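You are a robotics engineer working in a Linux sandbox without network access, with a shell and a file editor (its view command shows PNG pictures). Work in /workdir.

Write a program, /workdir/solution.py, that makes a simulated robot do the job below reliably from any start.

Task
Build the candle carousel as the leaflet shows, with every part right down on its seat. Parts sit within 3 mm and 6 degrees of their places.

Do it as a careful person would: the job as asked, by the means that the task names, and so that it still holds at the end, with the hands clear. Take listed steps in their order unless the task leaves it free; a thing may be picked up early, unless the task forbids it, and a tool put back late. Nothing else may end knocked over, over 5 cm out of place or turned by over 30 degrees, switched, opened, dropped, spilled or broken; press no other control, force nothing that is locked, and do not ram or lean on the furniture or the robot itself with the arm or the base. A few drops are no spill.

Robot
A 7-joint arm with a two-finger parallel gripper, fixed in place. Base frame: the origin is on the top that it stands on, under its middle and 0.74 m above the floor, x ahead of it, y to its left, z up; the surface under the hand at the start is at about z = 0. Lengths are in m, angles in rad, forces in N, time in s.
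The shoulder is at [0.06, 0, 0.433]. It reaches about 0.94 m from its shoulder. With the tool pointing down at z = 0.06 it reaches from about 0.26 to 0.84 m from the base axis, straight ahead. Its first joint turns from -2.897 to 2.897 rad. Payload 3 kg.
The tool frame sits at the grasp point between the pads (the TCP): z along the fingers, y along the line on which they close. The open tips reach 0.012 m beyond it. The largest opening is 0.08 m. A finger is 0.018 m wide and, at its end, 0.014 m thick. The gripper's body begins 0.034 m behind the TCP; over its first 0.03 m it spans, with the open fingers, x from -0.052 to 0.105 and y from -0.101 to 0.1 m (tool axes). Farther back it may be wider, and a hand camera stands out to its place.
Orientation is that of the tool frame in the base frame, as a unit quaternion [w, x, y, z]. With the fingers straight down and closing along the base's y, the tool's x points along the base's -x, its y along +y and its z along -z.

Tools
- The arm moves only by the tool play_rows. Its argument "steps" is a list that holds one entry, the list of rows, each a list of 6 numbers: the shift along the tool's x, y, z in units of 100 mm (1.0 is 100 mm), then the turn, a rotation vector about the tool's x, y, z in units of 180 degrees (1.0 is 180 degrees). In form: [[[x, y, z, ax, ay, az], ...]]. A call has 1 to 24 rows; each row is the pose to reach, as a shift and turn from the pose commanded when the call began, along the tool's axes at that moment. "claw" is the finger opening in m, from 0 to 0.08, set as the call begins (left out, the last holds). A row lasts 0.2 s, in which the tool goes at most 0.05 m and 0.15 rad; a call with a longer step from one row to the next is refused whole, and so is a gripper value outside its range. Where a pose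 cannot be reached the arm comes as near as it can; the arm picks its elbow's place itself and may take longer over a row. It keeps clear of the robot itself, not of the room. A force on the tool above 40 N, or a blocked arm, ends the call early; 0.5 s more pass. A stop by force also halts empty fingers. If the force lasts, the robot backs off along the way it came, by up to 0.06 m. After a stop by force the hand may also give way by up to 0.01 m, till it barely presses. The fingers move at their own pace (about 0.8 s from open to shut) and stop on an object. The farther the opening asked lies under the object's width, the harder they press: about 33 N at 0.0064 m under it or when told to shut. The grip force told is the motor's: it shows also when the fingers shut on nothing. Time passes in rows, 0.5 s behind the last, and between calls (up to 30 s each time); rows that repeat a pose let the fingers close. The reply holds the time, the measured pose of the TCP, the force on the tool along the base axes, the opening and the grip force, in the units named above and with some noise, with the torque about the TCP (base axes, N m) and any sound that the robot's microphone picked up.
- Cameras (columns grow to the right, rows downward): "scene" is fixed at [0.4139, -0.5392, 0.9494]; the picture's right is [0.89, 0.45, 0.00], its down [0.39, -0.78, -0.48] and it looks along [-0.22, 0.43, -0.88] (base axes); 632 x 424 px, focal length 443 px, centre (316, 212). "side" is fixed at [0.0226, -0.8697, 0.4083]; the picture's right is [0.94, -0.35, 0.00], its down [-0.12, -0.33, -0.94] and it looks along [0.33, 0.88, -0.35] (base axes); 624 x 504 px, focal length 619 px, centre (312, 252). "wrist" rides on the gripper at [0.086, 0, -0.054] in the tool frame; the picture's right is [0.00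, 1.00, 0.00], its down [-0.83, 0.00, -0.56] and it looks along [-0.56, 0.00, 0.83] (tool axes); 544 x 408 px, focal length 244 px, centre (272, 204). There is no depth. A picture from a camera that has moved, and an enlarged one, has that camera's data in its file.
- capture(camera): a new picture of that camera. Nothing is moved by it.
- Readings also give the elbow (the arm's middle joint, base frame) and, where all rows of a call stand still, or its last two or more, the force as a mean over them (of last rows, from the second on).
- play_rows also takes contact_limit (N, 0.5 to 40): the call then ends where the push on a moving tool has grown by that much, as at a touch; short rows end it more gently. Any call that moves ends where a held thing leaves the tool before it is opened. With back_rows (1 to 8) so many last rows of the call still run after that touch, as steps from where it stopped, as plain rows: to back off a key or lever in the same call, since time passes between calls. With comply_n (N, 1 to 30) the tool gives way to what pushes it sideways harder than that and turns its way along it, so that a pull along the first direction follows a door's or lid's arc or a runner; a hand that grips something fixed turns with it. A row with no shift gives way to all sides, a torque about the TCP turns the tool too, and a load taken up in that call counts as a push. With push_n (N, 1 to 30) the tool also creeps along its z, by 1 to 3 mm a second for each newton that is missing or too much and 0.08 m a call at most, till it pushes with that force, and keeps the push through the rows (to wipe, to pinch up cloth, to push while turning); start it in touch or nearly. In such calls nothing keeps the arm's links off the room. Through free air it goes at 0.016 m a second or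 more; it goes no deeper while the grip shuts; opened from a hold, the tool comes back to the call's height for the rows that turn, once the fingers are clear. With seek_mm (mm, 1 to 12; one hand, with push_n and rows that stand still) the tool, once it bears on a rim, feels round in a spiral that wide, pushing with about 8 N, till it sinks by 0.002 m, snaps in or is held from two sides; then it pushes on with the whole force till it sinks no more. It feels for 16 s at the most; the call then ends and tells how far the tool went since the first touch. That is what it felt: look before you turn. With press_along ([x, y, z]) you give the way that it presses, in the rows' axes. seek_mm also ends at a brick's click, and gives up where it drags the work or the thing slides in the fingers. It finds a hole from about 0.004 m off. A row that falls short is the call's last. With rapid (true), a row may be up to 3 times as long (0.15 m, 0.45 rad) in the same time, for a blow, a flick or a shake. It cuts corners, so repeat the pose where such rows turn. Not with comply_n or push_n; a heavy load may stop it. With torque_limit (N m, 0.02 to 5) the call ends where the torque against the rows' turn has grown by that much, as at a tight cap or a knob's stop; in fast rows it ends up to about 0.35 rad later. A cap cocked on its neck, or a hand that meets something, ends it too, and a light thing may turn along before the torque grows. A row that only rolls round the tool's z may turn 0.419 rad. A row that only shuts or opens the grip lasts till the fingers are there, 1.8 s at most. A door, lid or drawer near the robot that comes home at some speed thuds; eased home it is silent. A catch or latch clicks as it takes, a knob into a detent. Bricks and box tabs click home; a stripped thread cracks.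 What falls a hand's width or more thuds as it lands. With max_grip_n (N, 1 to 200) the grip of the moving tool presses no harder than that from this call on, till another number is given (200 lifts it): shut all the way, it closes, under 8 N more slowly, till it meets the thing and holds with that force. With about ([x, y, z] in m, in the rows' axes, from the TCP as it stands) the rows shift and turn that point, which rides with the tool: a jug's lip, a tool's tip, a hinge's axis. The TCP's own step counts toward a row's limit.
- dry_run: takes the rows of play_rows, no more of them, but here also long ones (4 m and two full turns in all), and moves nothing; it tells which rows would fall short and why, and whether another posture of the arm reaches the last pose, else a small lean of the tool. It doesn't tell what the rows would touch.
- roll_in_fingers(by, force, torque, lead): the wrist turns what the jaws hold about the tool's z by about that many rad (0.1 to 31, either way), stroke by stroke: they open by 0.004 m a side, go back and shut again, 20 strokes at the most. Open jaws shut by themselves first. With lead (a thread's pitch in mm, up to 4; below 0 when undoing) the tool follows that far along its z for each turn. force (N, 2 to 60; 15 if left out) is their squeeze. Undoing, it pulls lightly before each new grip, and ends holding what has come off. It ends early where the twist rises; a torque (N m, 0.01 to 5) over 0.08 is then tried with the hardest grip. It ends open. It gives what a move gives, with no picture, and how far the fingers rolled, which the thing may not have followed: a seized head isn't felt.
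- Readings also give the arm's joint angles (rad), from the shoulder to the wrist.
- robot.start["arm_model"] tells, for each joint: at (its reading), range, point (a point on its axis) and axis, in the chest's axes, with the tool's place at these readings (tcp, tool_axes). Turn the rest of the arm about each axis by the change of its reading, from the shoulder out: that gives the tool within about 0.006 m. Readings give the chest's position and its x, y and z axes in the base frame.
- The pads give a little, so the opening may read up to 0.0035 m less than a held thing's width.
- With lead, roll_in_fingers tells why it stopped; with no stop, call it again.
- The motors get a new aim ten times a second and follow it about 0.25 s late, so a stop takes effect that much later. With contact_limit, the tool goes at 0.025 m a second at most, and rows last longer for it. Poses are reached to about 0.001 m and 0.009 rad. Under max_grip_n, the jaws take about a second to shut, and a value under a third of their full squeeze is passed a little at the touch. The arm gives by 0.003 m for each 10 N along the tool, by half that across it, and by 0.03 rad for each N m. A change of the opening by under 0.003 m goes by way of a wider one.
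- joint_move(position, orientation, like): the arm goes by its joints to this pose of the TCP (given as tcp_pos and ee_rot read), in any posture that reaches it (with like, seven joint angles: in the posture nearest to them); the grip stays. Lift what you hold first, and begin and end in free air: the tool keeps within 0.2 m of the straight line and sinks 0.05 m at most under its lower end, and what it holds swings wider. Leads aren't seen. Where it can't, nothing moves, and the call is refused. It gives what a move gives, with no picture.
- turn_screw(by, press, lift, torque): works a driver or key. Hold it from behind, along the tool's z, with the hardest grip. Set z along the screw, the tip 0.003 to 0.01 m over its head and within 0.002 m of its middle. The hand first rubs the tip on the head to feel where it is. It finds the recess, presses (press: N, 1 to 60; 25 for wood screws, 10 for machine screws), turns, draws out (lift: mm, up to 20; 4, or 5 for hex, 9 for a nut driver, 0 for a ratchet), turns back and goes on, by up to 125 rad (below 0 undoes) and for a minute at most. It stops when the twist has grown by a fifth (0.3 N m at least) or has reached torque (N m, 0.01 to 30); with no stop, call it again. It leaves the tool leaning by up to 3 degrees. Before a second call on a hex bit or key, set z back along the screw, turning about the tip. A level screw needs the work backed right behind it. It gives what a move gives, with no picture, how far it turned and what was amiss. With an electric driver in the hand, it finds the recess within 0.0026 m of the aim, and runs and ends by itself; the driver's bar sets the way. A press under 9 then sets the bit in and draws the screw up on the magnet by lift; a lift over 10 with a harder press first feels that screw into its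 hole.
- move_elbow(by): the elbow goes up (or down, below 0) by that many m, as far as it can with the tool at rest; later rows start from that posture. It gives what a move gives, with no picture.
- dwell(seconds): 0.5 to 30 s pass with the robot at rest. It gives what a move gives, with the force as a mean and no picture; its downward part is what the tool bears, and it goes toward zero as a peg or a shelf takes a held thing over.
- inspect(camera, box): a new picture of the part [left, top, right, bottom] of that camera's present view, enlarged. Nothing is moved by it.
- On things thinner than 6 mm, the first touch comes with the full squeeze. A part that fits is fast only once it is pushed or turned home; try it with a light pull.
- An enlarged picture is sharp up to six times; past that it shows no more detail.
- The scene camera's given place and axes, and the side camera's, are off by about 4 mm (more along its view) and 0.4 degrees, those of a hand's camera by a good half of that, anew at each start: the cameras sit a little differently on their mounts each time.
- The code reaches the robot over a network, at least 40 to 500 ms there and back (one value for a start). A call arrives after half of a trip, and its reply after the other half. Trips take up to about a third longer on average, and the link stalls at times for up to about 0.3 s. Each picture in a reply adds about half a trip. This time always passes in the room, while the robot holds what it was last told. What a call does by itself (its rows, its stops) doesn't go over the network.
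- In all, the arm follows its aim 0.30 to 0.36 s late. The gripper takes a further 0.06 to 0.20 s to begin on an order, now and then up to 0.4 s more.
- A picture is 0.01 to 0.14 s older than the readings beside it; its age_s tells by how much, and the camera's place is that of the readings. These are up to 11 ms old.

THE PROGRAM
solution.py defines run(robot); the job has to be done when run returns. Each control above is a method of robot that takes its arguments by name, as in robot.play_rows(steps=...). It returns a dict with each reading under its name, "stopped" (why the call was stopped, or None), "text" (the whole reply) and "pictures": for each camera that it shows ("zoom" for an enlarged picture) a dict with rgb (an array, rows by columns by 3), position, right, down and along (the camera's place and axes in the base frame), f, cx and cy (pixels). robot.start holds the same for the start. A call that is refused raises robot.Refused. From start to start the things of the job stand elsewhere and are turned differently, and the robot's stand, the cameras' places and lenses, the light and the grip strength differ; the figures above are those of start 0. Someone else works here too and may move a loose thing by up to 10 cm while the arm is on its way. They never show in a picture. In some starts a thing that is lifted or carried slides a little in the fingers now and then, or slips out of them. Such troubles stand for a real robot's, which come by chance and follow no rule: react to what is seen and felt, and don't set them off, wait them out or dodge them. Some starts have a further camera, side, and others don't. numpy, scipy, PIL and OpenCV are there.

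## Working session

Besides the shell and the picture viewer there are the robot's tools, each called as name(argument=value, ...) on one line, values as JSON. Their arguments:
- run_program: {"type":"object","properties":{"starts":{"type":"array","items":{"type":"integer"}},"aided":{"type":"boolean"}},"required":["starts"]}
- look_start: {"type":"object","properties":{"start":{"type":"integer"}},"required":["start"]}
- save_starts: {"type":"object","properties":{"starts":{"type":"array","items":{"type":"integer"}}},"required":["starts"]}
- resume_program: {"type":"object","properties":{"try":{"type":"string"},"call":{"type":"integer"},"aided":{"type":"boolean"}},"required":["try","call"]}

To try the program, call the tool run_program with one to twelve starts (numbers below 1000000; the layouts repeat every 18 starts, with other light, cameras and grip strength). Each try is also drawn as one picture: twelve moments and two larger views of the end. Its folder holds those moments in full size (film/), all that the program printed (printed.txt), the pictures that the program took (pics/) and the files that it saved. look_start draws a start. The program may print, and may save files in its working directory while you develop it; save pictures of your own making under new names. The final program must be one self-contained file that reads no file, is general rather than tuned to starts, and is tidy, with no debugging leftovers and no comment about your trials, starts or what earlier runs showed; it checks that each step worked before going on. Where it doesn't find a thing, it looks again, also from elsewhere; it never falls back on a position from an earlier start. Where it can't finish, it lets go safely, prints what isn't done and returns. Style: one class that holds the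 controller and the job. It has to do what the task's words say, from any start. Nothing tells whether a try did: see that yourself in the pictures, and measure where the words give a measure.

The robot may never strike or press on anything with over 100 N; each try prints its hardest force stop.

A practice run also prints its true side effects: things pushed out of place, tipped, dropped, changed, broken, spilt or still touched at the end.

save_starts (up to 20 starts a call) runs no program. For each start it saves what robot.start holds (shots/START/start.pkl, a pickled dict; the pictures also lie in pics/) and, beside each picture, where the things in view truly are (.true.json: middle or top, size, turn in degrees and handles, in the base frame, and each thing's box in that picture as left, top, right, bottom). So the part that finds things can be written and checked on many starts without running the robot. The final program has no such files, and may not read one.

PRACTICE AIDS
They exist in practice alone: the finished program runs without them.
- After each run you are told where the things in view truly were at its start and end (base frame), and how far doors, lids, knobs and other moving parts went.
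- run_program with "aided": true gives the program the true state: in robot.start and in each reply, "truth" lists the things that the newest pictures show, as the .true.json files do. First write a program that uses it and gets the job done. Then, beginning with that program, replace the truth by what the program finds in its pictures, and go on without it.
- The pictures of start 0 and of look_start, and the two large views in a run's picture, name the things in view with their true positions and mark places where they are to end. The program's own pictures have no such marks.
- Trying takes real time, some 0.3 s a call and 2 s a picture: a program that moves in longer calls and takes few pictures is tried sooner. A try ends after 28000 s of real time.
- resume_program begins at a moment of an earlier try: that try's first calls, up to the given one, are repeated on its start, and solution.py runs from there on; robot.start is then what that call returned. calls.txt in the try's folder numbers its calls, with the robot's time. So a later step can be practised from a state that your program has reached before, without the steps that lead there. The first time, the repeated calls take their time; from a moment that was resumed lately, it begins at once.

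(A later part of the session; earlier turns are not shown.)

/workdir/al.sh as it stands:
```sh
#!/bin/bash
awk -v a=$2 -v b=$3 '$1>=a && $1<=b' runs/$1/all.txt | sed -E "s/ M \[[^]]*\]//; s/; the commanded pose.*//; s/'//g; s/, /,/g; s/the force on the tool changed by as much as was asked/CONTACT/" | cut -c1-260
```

```bash
cd /workdir && head -40 runs/022_start64/log.txt | cut -c1-200; ./al.sh 022_start64 30 60
```

```text
   31 see base  0.39/3571 d(-0.7 -1.6 5.0) z5.0 err(-2.0 -2.8 4.5) dyaw 0.8
camera (1.7 1.6 7.8) (-1.3 2.2 1.6)
   31 see base  0.94/2012 d(-0.1 -0.0 -0.3) z1.1 err(0.1 0.7 0.6) dyaw 0.2
   31 see rack  0.88/4056 d(1.6 3.9 0.6) z0.6 
   31 see fan wheel  0.97/5090 d(4.0 5.3 -0.1) z-0.1 
   31 see turntable  0.93/1257 d(3.5 2.7 0.8) z0.8 err(-0.5 0.2 0.3) dyaw 0.4
   31 see top cross  0.99/1143 d(4.9 -1.3 1.5) z1.5 
   31 see gnome  0.95/412 d(2.5 1.2 0.8) z0.8 err(0.5 1.1 0.9)
   31 see fir tree  0.99/155 d(3.0 1.7 1.2) z1.2 err(0.0 1.7 1.2)
   31 see candle cup  0.81/385 d(2.4 0.2 0.7) z0.7 err(0.4 1.2 0.7)
   31 see candle cup  0.83/245 d(2.8 -1.8 1.3) z1.3 err(-0.2 0.2 1.3)
   31 see candle cup  0.87/238 d(3.2 0.1 1.2) z1.2 err(-0.8 1.1 1.2)
   31 see candle cup  0.85/260 d(3.6 -0.9 1.1) z1.1 err(-0.4 0.1 1.1)
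## site [0.357 0.182 0.   ] 1.3342782848731747
32 t=70 REACH base at (317.1 181.7 1.1) cost 0.1 lean 10 yaw -139 out(0.0 0.0 60.0) q[ 0.9  0.4 -0.2  2.8  0.3  0.2 -0.4]
   36 see base  0.96/1097 d(-0.2 -0.0 0.2) z1.2 err(-0.1 0.7 0.7) dyaw 0.2
   !! 37 play_rows stopped in row 7: the force on the tool passed its limit at 40 N (the readings are from after the stop); the commanded pose is now the measured one []
## Trying again: the base was not reached.
   49 guesses base views [43, 45, 47, 49] 0s ['(320.5 183.9 20.9) 0', '(321.9 225.2 20.9) 0']
   57 guesses base views [51, 53, 55, 57] 0s ['(317.6 181.0 20.9) 0', '(297.7 219.5 20.9) 0']
   57 EVENT recognise base True 0.92/2101 z21 tilt 0 err(0.3 0.7 0.9) dyaw 0.2
## site [0.357 0.182 0.   ] 1.3339089893214906
58 t=131 REACH base at (317.3 181.7 1.4) cost 0.1 lean 10 yaw -139 out(0.0 0.0 60.0) q[ 0.9  0.4 -0.2  2.8  0.3  0.2 -0.4]
   62 see base  0.95/1096 d(-0.4 -0.0 0.1) z1.5 err(-0.1 0.8 1.0) dyaw 0.3
   64 see base  0.96/572 d(-0.1 -0.0 0.4) z1.8 err(-0.2 0.6 1.3) dyaw 0.2
   69 see base  0.96/514 d(-2.0 1.0 0.8) z1.4 err(-0.2 1.3 0.9) dyaw -0.3
69 t=152 REACH turntable at (256.4 -20.8 0.8) cost 0.1 lean 48 yaw -178 out(0.0 0.0 58.0) q[-0.1  0.   0.   2.8 -0.1  1.1 -0. ]
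   74 see turntable  0.96/224 d(0.2 0.0 0.2) z0.9 err(-0.5 0.4 0.4) dyaw 0.9
   76 see turntable  0.95/105 d(-0.0 0.0 0.1) z1.0 err(-0.3 0.5 0.5) dyaw 1.5
   81 hold 0.96/169 d(0.9 1.3 0.0) rot(3.8 -3.0 0.1) err(-0.4 1.3 0.8) dyaw 2.0
   81 see base  0.94/402 d(0.5 -0.1 -0.0) z1.4 err(0.3 1.0 0.9) dyaw -0.4
81 PLACE turntable gap 4.1 holdy 1.1 cost 0.0 lean 48 yaw 166 out(0.0 0.0 64.0) q[0.3 0.2 0.  2.4 0.4 1.3 0.3]
   84 hold 0.93/167 d(0.0 0.0 0.3) rot(2.0 5.2 0.3) err(0.6 0.6 1.5) dyaw 1.5
   84 see base  0.92/378 d(-0.2 -0.3 0.4) z1.8 err(0.2 0.8 1.3) dyaw -0.4
##    short -0.4 12 [-0.3, 0.1, 1.7]
   89 see base  0.93/573 d(0.0 -0.2 0.1) z1.9 err(0.1 0.6 1.4) dyaw -0.4
   89 see turntable  0.99/207 d(0.1 -0.1 -0.3) z26.6 err(0.2 0.7 1.1) dyaw 2.0
89 t=184 REACH gnome at (535.5 457.2 0.8) cost 0.0 lean 20 yaw -135 out(0.0 0.0 58.0) q[ 0.8  1.   0.   1.3 -0.   1.2 -0. ]
   93 see gnome  0.98/368 d(-0.8 -0.8 0.7) z1.5 err(-0.3 0.3 1.6)
   95 see gnome  0.98/243 d(0.2 0.1 -0.5) z1.0 err(-0.1 0.4 1.1)
30 joint_move [0.98,0.18,-0.06,2.76,-0.95,0.58,-0.37] -> t 55.5 [0.2818,0.2299,0.1496] F [0.7,0.4,0.8] gap 0.0799 0.0 q [0.981,0.176,-0.065,2.761,-0.944,0.585,-0.375] | None []
32 play_rows {claw: 0.08,rows: 1,last: [-0.0,0.0,0.0,0.0,0.0,-0.0]} -> t 69.8 [0.2818,0.2298,0.1496] F [0.9,0.3,-0.3] gap 0.0799 0.1 q [0.981,0.176,-0.065,2.761,-0.944,0.585,-0.377] | None []
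33 play_rows {claw: 0.08,rows: 1,last: [-0.0,0.0,-0.0,0.0,-0.0,0.0]} -> t 71.6 [0.2818,0.2298,0.1496] F [0.0,0.4,0.0] gap 0.0799 0.0 q [0.981,0.176,-0.065,2.761,-0.944,0.585,-0.377] | None []
34 joint_move [0.85,0.36,-0.23,2.78,0.33,0.2,-0.42] -> t 74.5 [0.3405,0.1558,0.1019] F [0.7,0.1,0.9] gap 0.0799 0.0 q [0.829,0.353,-0.215,2.786,0.298,0.192,-0.394] | None []
37 play_rows {contact_limit: 5,rows: 7,last: [-0.097,0.008,0.589,0.0,0.002,-0.0]} -> t 79.3 [0.3382,0.1566,0.0486] F [0.3,0.5,-0.8] gap 0.0799 0.0 q [0.696,0.559,-0.07,2.705,0.353,0.065,-0.438] | stopped in row 7: the force on the tool passed its limit at 40 N
38 dwell {seconds: 1} -> t 81.1 [0.3383,0.1566,0.0487] F [0.0,0.3,0.2] gap 0.0799 0.0 q [0.695,0.559,-0.068,2.705,0.353,0.065,-0.438] | None []
39 play_rows {rows: 8,last: [0.086,-0.014,-0.526,0.0,-0.0,-0.0]} -> t 83.7 [0.3396,0.1562,0.1012] F [0.0,-0.7,-0.2] gap 0.0799 0.0 q [0.824,0.354,-0.211,2.782,0.284,0.202,-0.384] | None []
40 play_rows {claw: 0.04,rows: 1,last: [0.0,-0.0,0.0,0.0,-0.0,-0.0]} -> t 85.3 [0.3398,0.1564,0.1012] F [-0.1,-0.2,-1.2] gap 0.04 0.1 q [0.824,0.354,-0.211,2.782,0.283,0.202,-0.384] | None []
41 joint_move [0.72,0.52,-0.1,2.1,0.11,1.16,-0.16] -> t 87.8 [0.4115,0.2624,0.1544] F [0.4,0.0,0.5] gap 0.04 0.1 q [0.728,0.524,-0.108,2.103,0.119,1.159,-0.171] | None []
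42 joint_move [0.62,0.79,-0.01,1.58,0.0,1.77,-0.01] -> t 89.8 [0.4545,0.2778,0.1908] F [-0.8,-0.2,0.8] gap 0.04 0.0 q [0.616,0.794,-0.002,1.58,-0.002,1.768,-0.002] | None []
44 joint_move [-0.22,-0.22,0.47,2.81,0.75,0.89,0.59] -> t 93.4 [0.3537,0.1276,0.2505] F [-0.1,-0.1,0.8] gap 0.04 0.0 q [-0.185,-0.215,0.433,2.815,0.745,0.881,0.599] | None []
46 joint_move [0.79,-0.19,-0.19,2.83,-0.07,0.5,-3.09] -> t 100.0 [0.3588,0.2131,0.2537] F [-0.1,-0.4,0.0] gap 0.04 0.0 q [0.764,-0.185,-0.159,2.826,-0.056,0.501,-3.101] | None []
48 joint_move [1.39,-0.21,-0.41,2.81,-0.74,0.88,-0.61] -> t 104.9 [0.28,0.2359,0.2505] F [0.1,-0.3,-1.3] gap 0.04 0.0 q [1.311,-0.201,-0.326,2.812,-0.714,0.866,-0.623] | None []
50 joint_move [0.63,0.47,-0.02,2.05,0.01,1.37,-0.01] -> t 108.2 [0.4138,0.2479,0.2023] F [0.3,-0.2,0.6] gap 0.04 0.1 q [0.618,0.473,-0.005,2.042,-0.002,1.379,0.0] | None []
52 joint_move [0.11,-0.1,0.15,2.81,0.73,0.77,0.59] -> t 111.2 [0.3561,0.1306,0.225] F [-0.9,-0.6,0.6] gap 0.04 0.1 q [0.113,-0.103,0.147,2.812,0.731,0.764,0.592] | None []
54 joint_move [0.53,0.13,0.09,2.52,-0.02,0.74,-3.13] -> t 117.9 [0.3951,0.2382,0.2135] F [0.4,-0.2,0.6] gap 0.04 0.2 q [0.415,0.134,0.197,2.519,-0.042,0.742,-3.108] | None []
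56 joint_move [0.98,-0.09,-0.01,2.8,-0.72,0.76,-0.61] -> t 122.9 [0.2847,0.2366,0.2245] F [-0.1,-0.3,-0.5] gap 0.04 0.0 q [0.857,-0.096,0.113,2.806,-0.702,0.747,-0.621] | None []
58 play_rows {claw: 0.08,rows: 1,last: [0.0,-0.0,0.0,-0.0,-0.0,0.0]} -> t 130.9 [0.2848,0.2366,0.2245] F [0.7,0.5,-0.8] gap 0.0799 0.0 q [0.857,-0.096,0.113,2.806,-0.7,0.747,-0.623] | None []
59 play_rows {claw: 0.08,rows: 1,last: [0.0,-0.0,0.0,-0.0,0.0,0.0]} -> t 132.7 [0.2848,0.2366,0.2245] F [0.3,-0.2,0.8] gap 0.0799 0.0 q [0.857,-0.096,0.113,2.806,-0.7,0.747,-0.623] | None []
60 joint_move [0.85,0.36,-0.23,2.78,0.33,0.2,-0.42] -> t 135.2 [0.3409,0.1561,0.102] F [-0.7,-0.1,0.6] gap 0.0799 0.1 q [0.831,0.353,-0.216,2.782,0.312,0.201,-0.408] | None []
```

```bash
cd /workdir && cat src/j_robot.py | sed -n 1,380p
```

```text
# ---------------------------------------------------------------- the job

# How far a thing may be expected to be shifted and turned from where it is thought to be.
ON_TABLE = np.array([0.01, 0.01, 0.001, 0.004, 0.004, 0.2])
ON_SEAT = np.array([0.001, 0.001, 0.0007, 0.015, 0.015, 0.2])
ANYHOW = np.array([0.005, 0.005, 0.005, 0.2, 0.2, 0.2])
HELD_FAST = np.array([0.001, 0.001, 0.0007, 0.008, 0.004, 0.008])
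HELD_SLIDING = np.array([0.001, 0.001, 0.004, 0.008, 0.004, 0.008])
HELD_TILTING = np.array([0.002, 0.001, 0.001, 0.02, 0.05, 0.03])
HELD_ANYHOW = np.array([0.004, 0.002, 0.004, 0.1, 0.1, 0.1])

WIDE_SEARCH = (0.006, 0.002, 0.0006)
NARROW_SEARCH = (0.002, 0.0006)
HOVER = 0.005
NUDGES = 0.0018 * np.array([(0, 0), (0, 0), (1, 0), (-1, 0), (0, 1), (0, -1), (2, 0), (-2, 0)])
TRIES = 10


def tool_of(reading):
    return pose(reading["tcp_pos"], Rotation.from_quat(np.roll(reading["ee_rot"], -1)).as_matrix())


def level_frame(tool):
    """An upright frame at the tool, with its y along the line on which the fingers close."""
    return pose(tool[:3, 3], about(2, np.arctan2(-tool[0, 1], tool[1, 1])))


class CarouselBuilder:
    """Drives the robot, keeps track of the things on the table, and builds the carousel."""

    def __init__(self, robot):
        self.robot, self.mishaps = robot, (RuntimeError, ValueError, robot.Refused)
        self.things = []
        self.held = self.hold = self.destination = self.stroke = self.site = None
        self.random, self.setbacks, self.fumbles = np.random.default_rng(0), 0, 0
        self.note(robot.start)
        self.camera = make_view(robot.start["pictures"]["wrist"])
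        self.mount = np.linalg.inv(self.tool) @ self.camera.told
        self.camera_fix = np.eye(4)
        self.tint, self.level = None, 0.0
        self.extent = np.array([[-2.0, -2.0], [2.0, 2.0]])
        self.steps = leaflet_steps()

    # ------------------------------------------------------------ moving

    def note(self, reply):
        """Takes the readings from a reply; tells whether the move ran to its end."""
        self.reading, self.tool = reply, tool_of(reply)
        self.q, self.gap = np.array(reply["joint angles"]), reply["finger_gap"]
        if self.held:
            self.held.pose = self.tool @ self.hold
            if self.gap < 0.002:
                part, self.held = self.held, None
                part.pose = settled(part)
                self.miss(part, "has slipped out of the fingers")
        return not reply["stopped"]

    def play(self, tools, **options):
        """Leads the tool through poses, counted from where it is now."""
        moves = np.linalg.inv(self.tool) @ tools
        rows = np.c_[moves[:, :3, 3] * 10, turn_vector(moves[:, :3, :3]) / np.pi]
        return self.note(self.robot.play_rows(steps=[rows.tolist()], **options))

    def slide(self, *targets, step=0.012, **options):
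        """Moves the tool along straight lines, and makes up for a small miss; tells whether it got there."""
        lines, goal = list(zip((self.tool, *targets), targets)), targets[-1]
        counts = np.array([max(apart(a, b) / step, angle_between(a, b) / 0.07) for a, b in lines])
        counts = 1 + (counts / max(1, counts.sum() / 20)).astype(int)
        tools = np.concatenate([between(a, b, n + 1)[1:] for (a, b), n in zip(lines, counts)])
        if self.play(tools, **options) and 0.0015 < apart(self.tool, goal) < 0.008:
            self.play(between(self.tool, goal, 3)[1:], **options)
        return apart(self.tool, goal) < 0.003

    def set_fingers(self, opening):
        self.play(self.tool[None], claw=float(min(opening, 0.08)))

    def back_out(self):
        """Takes the hand back into free air along the stroke that it is on."""
        if self.stroke:
            end = self.stroke.end[:3, 3]
            rise = max(end[2] + self.stroke.rise - self.tool[2, 3], 0)
            self.slide(shifted(self.tool, rise * UP), pose(end + self.stroke.out, self.tool[:3, :3]), step=0.008)
            self.stroke = None

    def scene(self, without=(), also=()):
        spheres = [carried(t.pose, t.kind.balls) for t in self.others(*without) + list(also)]
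        load = carried(self.hold, self.held.kind.balls) if self.held else np.zeros((0, 4))
        return Record(balls=np.vstack([PEDESTAL_BALLS, *spheres]), extent=self.extent, load=load, gap=self.gap)

    def swing(self, start, goal):
        """Takes the arm straight from one posture to another, in shorter moves if it must."""
        tool, middle = link_poses(goal)[4], (start + goal) / 2
        orientation = np.roll(Rotation.from_matrix(tool[:3, :3]).as_quat(), 1)
        try:
            self.note(self.robot.joint_move(position=tool[:3, 3].tolist(), orientation=orientation.tolist(),
                                            like=goal.tolist()))
        except self.robot.Refused:
            if abs(goal - start).max() > 0.25:
                self.swing(start, middle)
                self.swing(middle, goal)
            else:
                self.slide(link_poses(middle)[4], tool, contact_limit=8)
        if self.reading["stopped"]:
            raise RuntimeError(f"the arm was stopped on its way ({self.reading['stopped']})")

    def travel(self, goal):
        """Takes the arm through free air to a posture."""
        route = plan_route(self.q, goal, self.scene(), self.hold[:3, 2] if self.held else None)
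        if route is None:
            raise RuntimeError("the arm finds no free way")
        route = route[:1] + [q for a, b in zip(route, route[1:]) for q in legs(a, b)]
        for a, b in zip(route, route[1:]):
            self.swing(a, b)

    def whim(self, *shape):
        """Costs by chance, which grow with each setback, so that what has failed is next tried otherwise."""
        return self.random.uniform(0, 0.7 * max(self.setbacks - 1, 0), shape)

    # ------------------------------------------------------------ keeping track

    def one(self, what):
        return next(t for t in self.things if t.kind is what)

    def others(self, *left_out):
        return [t for t in self.things if t is not self.held and all(t is not o for o in left_out)]

    def riders(self, thing):
        return [t for t in self.things if t.host is thing]

    def hiding(self, thing):
        """The things that may stand between the camera and a thing."""
        return [t for t in self.things if t is not thing and t.host is not thing and not t.lost]

    def put(self, thing, place):
        """Records a thing's new place; what sits on it goes along."""
        for rider in self.riders(thing):
            self.put(rider, place @ np.linalg.inv(thing.pose) @ rider.pose)
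        thing.pose = place

    def miss(self, thing, why):
        thing.lost = True
        raise RuntimeError(f"the {thing.kind.name} {why}")

    def vacant(self, points, thing=None):
        """Which points of the table no other thing is known to stand on."""
        free = norm(points[:, :2]) > 0.125
        for other in (t for t in self.others(thing) if not t.host and not t.lost):
            if other.kind is LEAFLET:
                local = apply(np.linalg.inv(other.pose), points)
                free &= (local[:, 0] < 0) | (abs(local[:, 1]) > 0.2)
            else:
                spheres = carried(other.pose, other.kind.balls) * [1, 1, 0, 1]
                free &= ball_room(np.c_[points * [1, 1, 0], np.full(len(points), 0.005)][:, None], spheres) > 0
        return free

    # ------------------------------------------------------------ looking

    def picture(self, points=None):
        """A view from the hand's camera, enlarged around the points if there are any."""
        if points is None:
            view = make_view(self.robot.capture(camera="wrist")["pictures"]["wrist"])
        else:
            self.camera.pose, size = self.tool @ self.mount @ self.camera_fix, self.camera.size
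            pixels = np.clip(project(self.camera, points)[0], 0, size)
            box = size * np.clip(((np.ptp(pixels, axis=0) + 24) / size).max(), 1 / 6, 0.98)
            corner = np.clip((pixels.min(0) + pixels.max(0) - box) / 2, 0, size - box)
            reply = self.robot.inspect(camera="wrist", box=np.r_[corner, corner + box].tolist())
            view = make_view(reply["pictures"]["zoom"])
        view.pose, view.gap = view.told @ self.camera_fix, self.gap
        view.tool = self.tool = view.told @ np.linalg.inv(self.mount)
        if self.tint is not None:
            name_colours(view, self.tint)
        if self.held:
            self.held.pose = self.tool @ self.hold
        return view

    def look_at(self, thing):
        """A wide view and a close-up of a thing, from where the hand is."""
        return [self.picture(), self.picture(apply(thing.pose, thing.kind.hull.corners))]

    def go_high(self, radius, angle, lean):
        """Takes the hand high above the table; tells whether it can be there."""
        tool = pose(SHOULDER * [1, 1, 0] + polar(radius, angle, 0.42), tool_axes(angle + np.pi, lean))
        cost, q = plan_postures(tool[None], self.scene())
        if np.isfinite(cost):
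            self.travel(q)
        return np.isfinite(cost)

    def survey(self):
        """Views of the whole table from high above it; after setbacks, from other places."""
        rounds = (0.36, 0.4, (15, 90, 60, 30, 0, -30, -60, -90)), (0.5, 0.2, (-50, 20, 55))
        return [self.picture() for radius, lean, angles in rounds for angle in np.radians(angles)
                if self.go_high(radius, angle + wrap(0.2 * self.setbacks, 0.52), lean)]

    def look_around(self, point, distance, close_up=None):
        """Views of a point from four sides, enlarged around the points of a close-up if there are any."""
        yaws, leans, ranges = np.array(block(np.arange(-8, 8) * np.pi / 8, np.arange(-0.5, 1.01, 0.25),
                                             distance * np.array([1, 1.3]))).T
        axes = tool_axes(np.arctan2(*(SHOULDER - point)[1::-1]) + yaws, leans)
        sight = unit(self.mount[:3, 2] - 0.15 * self.mount[:3, 1])
        tools = pose(point - axes @ self.mount[:3, 3] - ranges[:, None] * (axes @ sight), axes)
        cost, views = ranges / distance + tightness(tool_room(tools, self.scene()), 0.02, FAR), []
        for yaw, lean in ((0, 0.9), (-1.5, 0.5), (np.pi, 0), (1.5, 0.5)):
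            unlike = 2 * wrap(yaws - yaw) ** 2 + self.whim(len(yaws)) + 4 * (leans - lean) ** 2
            chosen = choose(stroke_options(tools[None], self.scene(), self.gap, cost + unlike))
            if chosen:
                self.travel(chosen[1][0].q)
                views.append(self.picture(close_up))
        return views

    def refine(self, thing, views, least=0.55):
        """Corrects the place of a resting thing from its outline.

        Tells whether it was seen there, or gives None if too little of that place is in sight.
        """
        what, others = loaded(thing, self.riders(thing)), self.hiding(thing)
        play = (ON_SEAT if thing.host else ON_TABLE).copy()
        if not what.period and abs(thing.pose[2, 2]) > 0.99:
            play[5] = 1e-5
        fits = [fit(views, what, settled(thing), others, play, reaches) for reaches in (NARROW_SEARCH, WIDE_SEARCH)]
        result = max(fits, key=lambda f: f.found)
        if thing.kind in (BASE, TURNTABLE) and any(b.pegs for b in what.bodies):
            spin = about(2, peg_turn(views, what, result.pose, others))
            spun = fit(views, what, result.pose @ pose(rotation=spin), others, play, NARROW_SEARCH)
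            result = spun if spun.found > result.found - 0.04 else result
        if result.visible < 30:
            return None
        if result.found > least:
            self.put(thing, result.pose)
        return bool(result.found > least)

    def locate(self, thing, views):
        """Measures the place of a resting thing, and first that of what it sits on."""
        if thing.host and self.refine(thing.host, views, least=0.4) is False:
            self.miss(thing.host, "is not where it was")
        if not self.refine(thing, views):
            self.miss(thing, "is not seen at its place")

    def check_neighbours(self, view, *known):
        """Makes sure that no loose thing near the hand has been moved."""
        for thing in self.others(self.one(LEAFLET), *known):
            if not thing.host and not thing.lost and apart(thing.pose, self.tool) < 0.35:
                result = fit([view], loaded(thing, self.riders(thing)), thing.pose, self.hiding(thing),
                             ON_TABLE, WIDE_SEARCH)
                if result.visible > 40 and result.found < 0.3:
                    self.miss(thing, "is not where it was")

    def check_hold(self, views):
        """Measures how the held part sits in the fingers, where it may have slid; tells whether it is seen there."""
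        def attempt(sunk, play, reaches, doubt):
            tried = fit(views, part.kind, shifted(part.pose, -sunk * UP), self.hiding(part), play,
                        reaches + NARROW_SEARCH, level_frame(self.tool))
            evidence = tried.visible * max(tried.found - 0.6 - doubt, 0) + tried.found - doubt
            return changed(tried, merit=evidence - 300 * apart(tried.pose, part.pose))

        part = self.held
        fits = [attempt(0, HELD_FAST, (0.003,), 0), attempt(0.005, HELD_SLIDING, (0.003,), 0.04)]
        if max(f.found for f in fits) < 0.9:
            slides = np.arange(0.011, min(part.kind.hull.radius, 0.06), 0.007)
            fits += [attempt(sunk, HELD_SLIDING, (0.004,), 0.06) for sunk in slides]
            fits += [attempt(0, HELD_TILTING, (0.004,), 0.06), attempt(0, HELD_ANYHOW, (0.012, 0.006), 0.1)]
        result = max(fits, key=lambda f: f.merit)
        if result.found > 0.5:
            part.pose, self.hold = result.pose, np.linalg.inv(self.tool) @ result.pose
        return result.found > 0.5

    def take_stock(self):
        """Finds the table, the leaflet and all the parts."""
        self.things = []
        self.slide(shifted(self.tool, UP * max(0.42 - self.tool[2, 3], 0)), step=0.04, claw=0.08)
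        views = self.survey()
        self.tint = table_tint(views)
        for view in views:
            name_colours(view, self.tint)
        self.extent = table_extent(views)
        for what in (LEAFLET, BASE, FULL_RACK, FAN, TURNTABLE, CROSS, GNOME, TREE, CUP, CUP, CUP, CUP):
            found = search(views, what, self.extent, self.vacant)
            if not found or found[0].score < 0.4:
                raise RuntimeError(f"the {what.name} was not found")
            self.things.append(make_thing(RACK if what is FULL_RACK else what, found[0].pose))
        rack = self.one(RACK)
        for seat in seats(PILLAR, RACK, RACK_PEGS, 12) + seats(CANDLE, RACK, RACK_SOCKETS, 10):
            self.things.append(make_thing(seat.kind, rack.pose @ seat.local))
            self.things[-1].host, self.things[-1].seat = rack, seat
        self.calibrate(views)
        for thing in self.others(self.one(LEAFLET)):
            if not thing.host:
                self.refine(thing, views)

    def calibrate(self, views):
        """Finds how the camera really sits on the hand, from views of the base from all sides."""
        base = self.one(BASE)
        near = self.look_around(middle_of(BASE, base.pose), 0.22)
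        self.refine(base, near + views, least=0.1)
        result = fit(near + views, BASE, base.pose, self.hiding(base), ON_TABLE, (0.006,) + WIDE_SEARCH,
                     camera_play=np.repeat([0.003, 0.006], 3))
        if result.found < 0.7:
            raise RuntimeError("the views of the base do not agree")
        self.camera_fix = self.camera_fix @ result.camera
        self.level = result.pose[2, 3]
        for thing in self.things:
            thing.rest = shifted(thing.rest, self.level * UP)
        self.put(base, result.pose)

    def guesses(self, thing, views, area):
        """Where a lost thing may be in an area of the views, standing or fallen."""
        what = loaded(thing, self.riders(thing))
        found = search(views, what, area, lambda points: self.vacant(points, thing), rest=pose(self.level * UP))[:2]
        if thing.kind not in (BASE, RACK):
            plain = [without_known(view, self.hiding(thing), thing.kind) for view in views]
            found += search_fallen(plain, thing.kind, area, 6)
        return [f.pose for f in sorted(found, key=lambda f: -f.score) if f.score > 0.2]

    def recognise(self, thing, middle):
        """Takes a close look at where a lost thing seems to be; tells whether it is there."""
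        what, size = loaded(thing, self.riders(thing)), thing.kind.hull.radius
        views = self.look_around(middle, 0.18 + size, middle + 1.2 * size * np.vstack([np.eye(3), -np.eye(3)]))
        if thing.host and self.refine(thing, views, least=0.7):
            return True
        fits = [fit(views, what, place, self.hiding(thing), ANYHOW, (0.006, *WIDE_SEARCH))
                for place in self.guesses(thing, views, middle[:2] + [[-size], [size]])]
        best = max(fits, key=lambda f: f.found * min(f.visible / 80, 1) + 0.01 * f.pose[2, 2], default=None)
        if not best or best.found < 0.65 or best.visible < 80:
            return False
        place = best.pose
        if place[2, 2] > 0.997 and abs(place[2, 3] - self.level) < 0.003:
            place = pose([*place[:2, 3], self.level], about(2, yaw_of(place)))
        if what.period:
            alike = place @ symmetries(what)
            place = alike[np.einsum("nij,ij->n", alike[:, :3, :3], thing.pose[:3, :3]).argmax()]
        else:
            place = place @ pose(rotation=about(2, np.arctan2(place[2, 1], place[2, 0])))
        self.put(thing, place)
        thing.host, thing.seat, thing.rest = None, None, place
        return True

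    def ridden_round(self, figure, views):
        """Looks for a figure all round the turntable, which may have spun; tells whether it is there."""
        before = figure.host.pose
        places = before @ spins(72)
        self.put(figure.host, places[likeness(views, figure.kind.probes, places @ figure.seat.local).argmax()])
        seen = self.refine(figure, views, least=0.75)
        if not seen:
            self.put(figure.host, before)
        return seen

    def find_again(self, thing):
        """Looks for a lost thing around its last place, then all over the table."""
        last, tried = middle_of(thing.kind, thing.pose), []
        views = self.look_around(last, 0.32)
        if thing.host and self.refine(thing, views, least=0.75):
            return
        if thing.host and thing.kind in (GNOME, TREE) and self.ridden_round(thing, views):
            return
        for area in (np.clip(last[:2] + [[-0.2], [0.2]], *self.extent), self.extent):
            if area is self.extent:
                views += self.survey()
            for place in self.guesses(thing, views, area)[:4]:
                middle = middle_of(thing.kind, place)
                if all(norm(middle - other) > thing.kind.hull.radius for other in tried):
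                    tried.append(middle)
                    if self.recognise(thing, middle):
                        return
        raise RuntimeError(f"the {thing.kind.name} is nowhere to be seen")

    # ------------------------------------------------------------ picking and placing

    def adopt(self, stroke, end, what):
        """Begins a stroke whose end has been measured anew, if that is still near the planned one."""
        if apart(end, stroke.end) > 0.009 or angle_between(end, stroke.end) > 0.15:
            raise RuntimeError(f"the {what.name} is otherwise than the move was planned for")
        self.stroke = changed(stroke, end=end)

    def reach_for(self, thing, stroke, opening):
        """Brings the open fingers round a thing."""
        grip = np.linalg.inv(thing.pose) @ stroke.end
        self.set_fingers(opening)
        self.travel(stroke.q)
```

```bash
cd /workdir && cat src/j_robot.py | sed -n 381,740p
```

```text
        views = self.look_at(thing)
        self.locate(thing, views)
        self.check_neighbours(views[0], thing, thing.host)
        end = thing.pose @ grip
        self.adopt(stroke, end, thing.kind)
        if not self.slide(shifted(end, stroke.out), shifted(end, stroke.rise * UP), end, contact_limit=5):
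            self.miss(thing, "was not reached")
        if self.refine(thing, [self.picture()], least=0.4) is False or apart(thing.pose @ grip, end) > 0.004:
            self.miss(thing, "is not between the fingers")

    def pick(self, part, stroke, grip, width):
        alike = np.linalg.inv(part.pose) @ stroke.end @ np.linalg.inv(grip)
        self.reach_for(part, stroke, width + 0.014)
        self.set_fingers(0)
        if self.fallen(part) and 0.006 < self.gap < width - 0.004:
            askew = wrap(np.arctan2(*self.tool[1::-1, 1]) - np.arctan2(*part.pose[1::-1, 1]), np.pi)
            part.pose = moved(self.tool, askew * UP) @ np.linalg.inv(self.tool) @ part.pose
        elif abs(self.gap + 0.001 - width) > 0.003:
            self.set_fingers(max(self.gap, width) + 0.014)
            self.miss(part, "was not caught by the fingers")
        part.host, part.seat, part.rest = None, None, part.pose @ alike
        self.held, self.hold, self.fumbles = part, np.linalg.inv(self.tool) @ part.rest, 0
        self.back_out()

    def seat_pose(self, seat):
        return self.one(seat.host).pose @ seat.local if seat.host else seat.local

    def seat_options(self, seat, grips, scene, widths):
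        place, away = self.seat_pose(seat), 0.02 if seat.depths[0] > 0.02 else 0.045
        cost = 6 * (1 - seat.turns[:, 2, 2]) + self.whim(len(seat.turns))
        return stroke_options(place @ seat.turns @ grips[:, None], scene, widths + 0.01, cost,
                              seat.depths[0] + HOVER, away, carried(place @ seat.turns, seat.kind.balls))

    def plan_fetch(self, part, seat, without=(), gripping=proper_grips):
        """The stroke, the pose and the width of a grip on a part that suits the seat too, or None."""
        grips, scene = gripping(part), self.scene([part, *without])
        if not len(grips.poses):
            return None
        alike, lift = part.pose @ grips.turns, 0.008 + (part.seat.depths[0] if part.seat else 0.01)
        costs = (grips.costs + self.whim(len(grips.costs)))[:, None] + self.whim(len(alike))
        taking = stroke_options(alike @ grips.poses[:, None], scene, grips.widths + 0.014, costs,
                                lift, 0.04, carried(alike, part.kind.balls))
        chosen = choose(taking, self.seat_options(seat, grips.poses, scene, grips.widths))
        return chosen and (chosen[1][0], grips.poses[chosen[0]], grips.widths[chosen[0]])

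    def bring(self, part, seat, gripping=proper_grips):
        """Takes a part to a seat; tells whether there is a grip for that."""
        plan = self.plan_fetch(part, seat, gripping=gripping)
        if plan:
            self.destination = seat
            self.pick(part, *plan)
            self.place(seat)
        return bool(plan)

    def aligned(self, seat):
        """The tool pose at which the held part sits on the seat."""
        return self.seat_pose(seat) @ np.linalg.inv(self.hold)

    def sight(self, seat):
        """Looks at the held part and at what it is to sit on."""
        views = self.look_at(self.held)
        if not self.check_hold(views) and seat.host:
            raise RuntimeError(f"the {self.held.kind.name} is not seen clearly in the fingers")
        if seat.host:
            self.locate(self.one(BASE), views)
        if seat.host is TURNTABLE:
            self.refine(self.one(TURNTABLE), views, least=0.7)
        return views[0]

    def engage(self, seat, top, bottom):
        """Slides the held part from one height over its seat down to another; tells whether it went."""
        force, beyond = (6, 0.002) if bottom else (12, 0.008)
        drift = np.zeros(3)
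        for attempt, nudge in enumerate(NUDGES):
            self.slide(shifted(self.aligned(seat), (top + HOVER) * UP), contact_limit=8)
            self.sight(seat)
            self.stroke.end = end = shifted(self.aligned(seat), level_frame(self.tool)[:3, :2] @ nudge - 0.7 * drift)
            self.slide(shifted(end, (top + 0.003) * UP), shifted(end, (bottom - beyond) * UP),
                       step=0.002, contact_limit=force)
            drift, short = (self.tool - end)[:3, 3] * [1, 1, 0], (self.tool - end)[2, 3] - bottom
            if short < -0.0065:
                self.hold = np.linalg.inv(self.tool) @ shifted(self.held.pose, -short * UP)
            elif short < 0.0025 + 0.0007 * min(attempt, 3):
                return True
        return False

    def touch_down(self):
        """Lowers the held part until it is felt to touch the table."""
        end = self.stroke.end
        spare = apply(end, hand_corners(self.gap))[:, 2].min() - self.level
        self.slide(shifted(end, self.stroke.rise * UP), step=0.003, contact_limit=3)
        self.slide(shifted(end, -np.clip(spare, 0.006, 0.05) * UP), step=0.003, contact_limit=3)

    def place(self, seat):
        """Sets the held part right down on a seat, lets go, and sees that it sits there."""
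        part = self.held
        chosen = choose(self.seat_options(seat, np.linalg.inv(self.hold)[None], self.scene(), self.gap))
        if not chosen:
            raise RuntimeError(f"the {part.kind.name} cannot be set down as it is held")
        stroke = chosen[1][0]
        aim = changed(seat, local=seat.local @ np.linalg.inv(self.seat_pose(seat)) @ stroke.end @ self.hold)
        self.travel(stroke.q)
        self.check_neighbours(self.sight(aim), self.one(BASE))
        self.adopt(stroke, self.aligned(aim), part.kind)
        bottoms = [*(seat.depths[1:] + HOVER + 0.002), 0]
        if not seat.host:
            self.touch_down()
        elif not all(self.engage(aim, top, bottom) for top, bottom in zip(seat.depths, bottoms)):
            raise RuntimeError(f"the {part.kind.name} does not go down on its seat")
        self.held, part.pose = None, self.seat_pose(aim)
        part.host, part.seat, part.rest = seat.host and self.one(seat.host), seat.host and seat, part.pose
        self.set_fingers(self.gap + 0.01)
        self.back_out()
        self.locate(part, self.look_at(part))

    def free_spot(self, part, avoid=(), tilts=(0,)):
        """A seat on the open table, within easy reach and near a part."""
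        spots = plane_grid(self.extent[0] + 0.1, self.extent[1] - 0.15, 0.02, self.level).reshape(-1, 3)
        spots = spots[(abs(norm((spots - SHOULDER)[:, :2]) - 0.43) < 0.13) & self.vacant(spots, part)]
        size = part.kind.hull.radius if max(tilts) else norm(part.kind.hull.corners[:, :2]).max()
        room = ball_room(np.c_[spots, np.full(len(spots), size)][:, None], self.scene([part], avoid).balls)
        cost = tightness(room, 0.01, 0.12) + 2 * norm(spots - part.pose[:3, 3]) + 0.3 * self.whim(len(spots))
        return table_seat(part.kind, spots[cost.argmin()], tilts)

    def put_down(self):
        """Sets the held part on the table, if need be as it lay before."""
        self.place(self.free_spot(self.held, tilts=[*self.held.kind.tilts, tilt_of(self.held.rest)]))

    def set_aside(self, part, avoid=()):
        if not self.bring(part, self.free_spot(part, avoid)):
            raise RuntimeError(f"the fingers cannot get at the {part.kind.name}")

    def fallen(self, part):
        return not part.host and (part.pose[2, 2] < 0.99 or part.pose[2, 3] > self.level + 0.005)

    def raise_up(self, part):
        """Brings a fallen part nearer to standing, or else into the open; tells whether it could."""
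        now = tilt_of(part.pose)
        better = [tilt for tilt in part.kind.tilts if not tilt or tilt < now - 0.2]
        return (self.bring(part, self.free_spot(part, tilts=better))
                or self.bring(part, self.free_spot(part, tilts=[now]), makeshift_grips))

    # ------------------------------------------------------------ siting the base

    def site_cost(self, site, staying):
        """How hard it would be to fit the cups with the base at a site."""
        standing = [make_thing(BASE, site)] + [make_thing(s.kind, site @ s.local)
                                               for step in self.steps[:4] for s in step if s.host is BASE]
        scene = self.scene(self.others(*staying), standing)
        total, grips = 0.0, proper_grips(make_thing(CUP, np.eye(4)))
        for seat in self.steps[4]:
            ends = site @ seat.local @ seat.turns @ grips.poses[:, None]
            chosen = choose(stroke_options(ends, scene, grips.widths + 0.009, grips.costs[:, None], 0.015, 0.045))
            if chosen is None:
                return np.inf
            total += chosen[1][0].cost + grips.costs[chosen[0]]
        return total

    def in_the_way(self, site, things):
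        """The things that the base would brush on its way to a site."""
        track = between(self.one(BASE).pose, site, 12)[:, None, :2, 3]
        hit = []
        for thing in things:
            spheres = carried(thing.pose, thing.kind.balls)
            room = (norm(spheres[:, :2] - track) - spheres[:, 3]).min(1) - 0.113
            if room.min() < min(0.014, room[0] - 0.001):
                hit.append(thing)
        return hit

    def choose_site(self):
        """A place and turn for the base at which the arm gets at all its pins."""
        base = self.one(BASE)
        small = [t for t in self.things if t.kind in (CUP, GNOME, TREE)]
        bulky, staying = self.others(base, *small), [t for t in self.things if t.kind in (LEAFLET, RACK, CANDLE, FAN)]
        middle = base.pose[:2, 3]
        spots = plane_grid(middle - 0.2, middle + 0.21, 0.02).reshape(-1, 3)
        spots = np.array([p for p in spots if not self.in_the_way(pose(p), bulky)])
        outward = (spots - SHOULDER)[:, :2]
        room = ball_room(np.c_[spots, np.full(len(spots), 0.113)][:, None],
                         np.vstack([carried(t.pose, t.kind.balls) for t in staying]))
        effort = 2 * norm(spots[:, :2] - middle) + [0.4 * len(self.in_the_way(pose(p), small)) for p in spots]
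        guess = effort + 40 * np.maximum(0.33 - norm(outward), 0) + 40 * np.maximum(0.04 - room, 0)
        best = Record(cost=np.inf, site=base.pose)
        for rank, i in enumerate(np.argsort(guess)[:30]):
            if best.cost < 0.25 * rank + 1:
                break
            for offset in (0, -0.25, 0.25):
                site = pose(spots[i], about(2, np.arctan2(*outward[i, ::-1]) + np.pi / 4 + offset))
                cost = effort[i] + self.site_cost(site, staying)
                if cost < best.cost:
                    best = Record(cost=cost, site=site)
        return best.site

    def drag_base(self, site):
        """Takes the base by its axle and one peg, takes its weight and slides it towards a site."""
        base = self.one(BASE)
        self.set_fingers(0.08)
        start, scene = settled(base), self.scene([base])
        move = np.r_[(site - start)[:2, 3], wrap(yaw_of(site) - yaw_of(start), BASE.period)]
        rise, best = np.linspace(0.06, 0, 4)[:, None] * UP, Record(cost=np.inf)
        for share in (1, 0.5, 0.25):
            track = moved(start, np.linspace(share, 0, 12)[:, None] * move)
            for grip in BASE.grips:
                tools = np.vstack([shifted(track[0] @ grip, rise), track @ grip, shifted(start @ grip, rise[::-1])])
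                cost = (4 * (1 - share) + 8 * (grip[2, 0] - 0.2) ** 2
                        + tightness(tool_room(tools, scene).min(), *HAND_ROOM))
                if cost < best.cost:
                    arm_cost, q = plan_postures(tools, scene)
                    if cost + arm_cost < best.cost:
                        best = Record(cost=cost + arm_cost, q=q, end=start @ grip, rise=0.02, out=rise[0], share=share)
        if np.isinf(best.cost):
            raise RuntimeError("the base cannot be reached")
        self.reach_for(base, best, 0.08)
        self.set_fingers(0.064)
        if self.gap > 0.07:
            grip = np.linalg.inv(base.pose) @ self.tool
            progress = np.linspace(0, 1, 25)[1:, None]
            eased = (0.003 * np.sin(np.pi * progress) - 0.001 * progress) * UP
            self.play(shifted(moved(base.pose, progress * best.share * move), eased) @ grip, contact_limit=15)
            self.put(base, self.tool @ np.linalg.inv(grip))
        self.stroke.end = self.tool
        self.set_fingers(0.08)
        self.back_out()
        self.locate(base, [self.picture()])

    def set_base(self):
        """Clears the way to a good site and brings the base there, unless it still stands where it was set."""
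        base = self.one(BASE)
        if self.site is not None and apart(base.pose, self.site) < 0.02:
            return
        site = self.choose_site()
        for _ in range(4):
            if apart(base.pose, site) < 0.008 and abs(wrap(yaw_of(site) - yaw_of(base.pose), BASE.period)) < 0.08:
                break
            for thing in self.in_the_way(site, [t for t in self.things if t.kind in (CUP, GNOME, TREE)]):
                self.set_aside(thing, [make_thing(BASE, site)])
            self.drag_base(site)
        self.site = base.pose

    # ------------------------------------------------------------ building

    def loose_parts(self):
        return [t for t in self.others()
                if t.kind not in (BASE, RACK, LEAFLET) and (not t.host or t.host.kind is RACK)]

    def make_room(self, part, seat):
        """Moves a part into the open, or else the neighbour that keeps the hand from it or from its seat."""
        spot, ends = self.free_spot(part), np.array([part.pose, self.seat_pose(seat)])
        near = sorted(self.loose_parts(), key=lambda t: apart(t.pose, ends).min())
        for count, thing in enumerate(near[:7], 1):
            gone = near[:count]
            if self.plan_fetch(part, seat, gone) or (self.plan_fetch(part, spot, gone) and
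                                                     self.plan_fetch(make_thing(part.kind, spot.local), seat, gone)):
                return self.set_aside(thing, [make_thing(thing.kind, thing.pose)])
        raise RuntimeError(f"the hand cannot bring the {part.kind.name} to its seat")

    def filled(self, seat):
        return any(t.seat is seat and not t.lost for t in self.things)

    def fill(self, seat):
        """Brings a part of the right kind to a seat. A fallen one is taken first, or else stood up."""
        for _ in range(8):
            if self.filled(seat):
                return
            if not self.riders(self.one(BASE)):
                self.set_base()
            parts = sorted((t for t in self.loose_parts() if t.kind is seat.kind),
                           key=lambda t: apart(t.pose, self.one(BASE).pose) - self.fallen(t))
            if not any(self.bring(part, seat) or (self.fallen(part) and self.raise_up(part)) for part in parts):
                self.make_room(parts[0], seat)
        raise RuntimeError(f"there is no room for the hand around the {seat.kind.name}")

    def recover(self):
        """After a mishap, frees the hand, finds what is lost and sets down what is held."""
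        self.note(self.robot.dwell(seconds=1))
        self.back_out()
        lost = [t for t in self.things if t.lost]
        self.fumbles += 1
        if self.held and (self.fumbles % 2 == 0 or (lost and self.held.kind in (FAN, TURNTABLE))):
            self.put_down()
        if lost and not self.held:
            self.set_fingers(0.04)
        for thing in lost:
            self.find_again(thing)
            thing.lost = False
        if self.held:
            self.place(self.destination)

    def persist(self, action, *arguments):
        """Carries an action out, and tries again after mishaps."""
        for self.setbacks in range(TRIES):
            try:
                if self.setbacks:
                    self.recover()
                return action(*arguments)
            except self.mishaps as mishap:
                print(f"Trying again: {mishap}.")
        raise RuntimeError("too many mishaps in a row")

    def look_over(self):
        """Looks at the carousel from all sides and sees that each part sits on its seat."""
        base = self.one(BASE)
        views = self.look_around(base.pose[:3, 3] + 0.09 * UP, 0.28)
        self.locate(base, views)
        for part in self.things:
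            if part.host and part.host.kind is not RACK and self.refine(part, views, least=0.45) is False:
                self.miss(part, "is not seen on its seat")

    def open_seats(self):
        return [seat for step in self.steps for seat in step if not self.filled(seat)]

    def assemble(self):
        """Fills the seats in the leaflet's order, and again those whose parts are found astray."""
        for _ in range(3):
            for seat in self.open_seats():
                if seat.kind is FAN:
                    self.persist(self.look_over)
                if seat is self.open_seats()[0]:
                    self.persist(self.fill, seat)
            self.persist(self.look_over)
            if not self.open_seats():
                return

    def withdraw(self):
        """Sets down what is still held and takes the hand clear."""
        with suppress(*self.mishaps):
            self.back_out()
            if self.held:
                self.put_down()
        with suppress(*self.mishaps):
            if self.held:
                above = self.tool
                self.slide(shifted(above, -above[2, 3] * UP), contact_limit=3)
                self.held = None
                self.set_fingers(self.gap + 0.014)
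                self.slide(shifted(above, 0.05 * UP))
            any(self.go_high(0.36, angle, 0.0) for angle in (1.5, -1.5, 0.0))

    def build(self):
        try:
            self.persist(self.take_stock)
            self.assemble()
        except self.mishaps as reason:
            print(f"Giving up: {reason}.")
        finally:
            self.withdraw()
        missing = ", ".join(seat.kind.name for seat in self.open_seats())
        print(f"Not done: {missing}." if missing else "The carousel is built.")


def run(robot):
    CarouselBuilder(robot).build()
```

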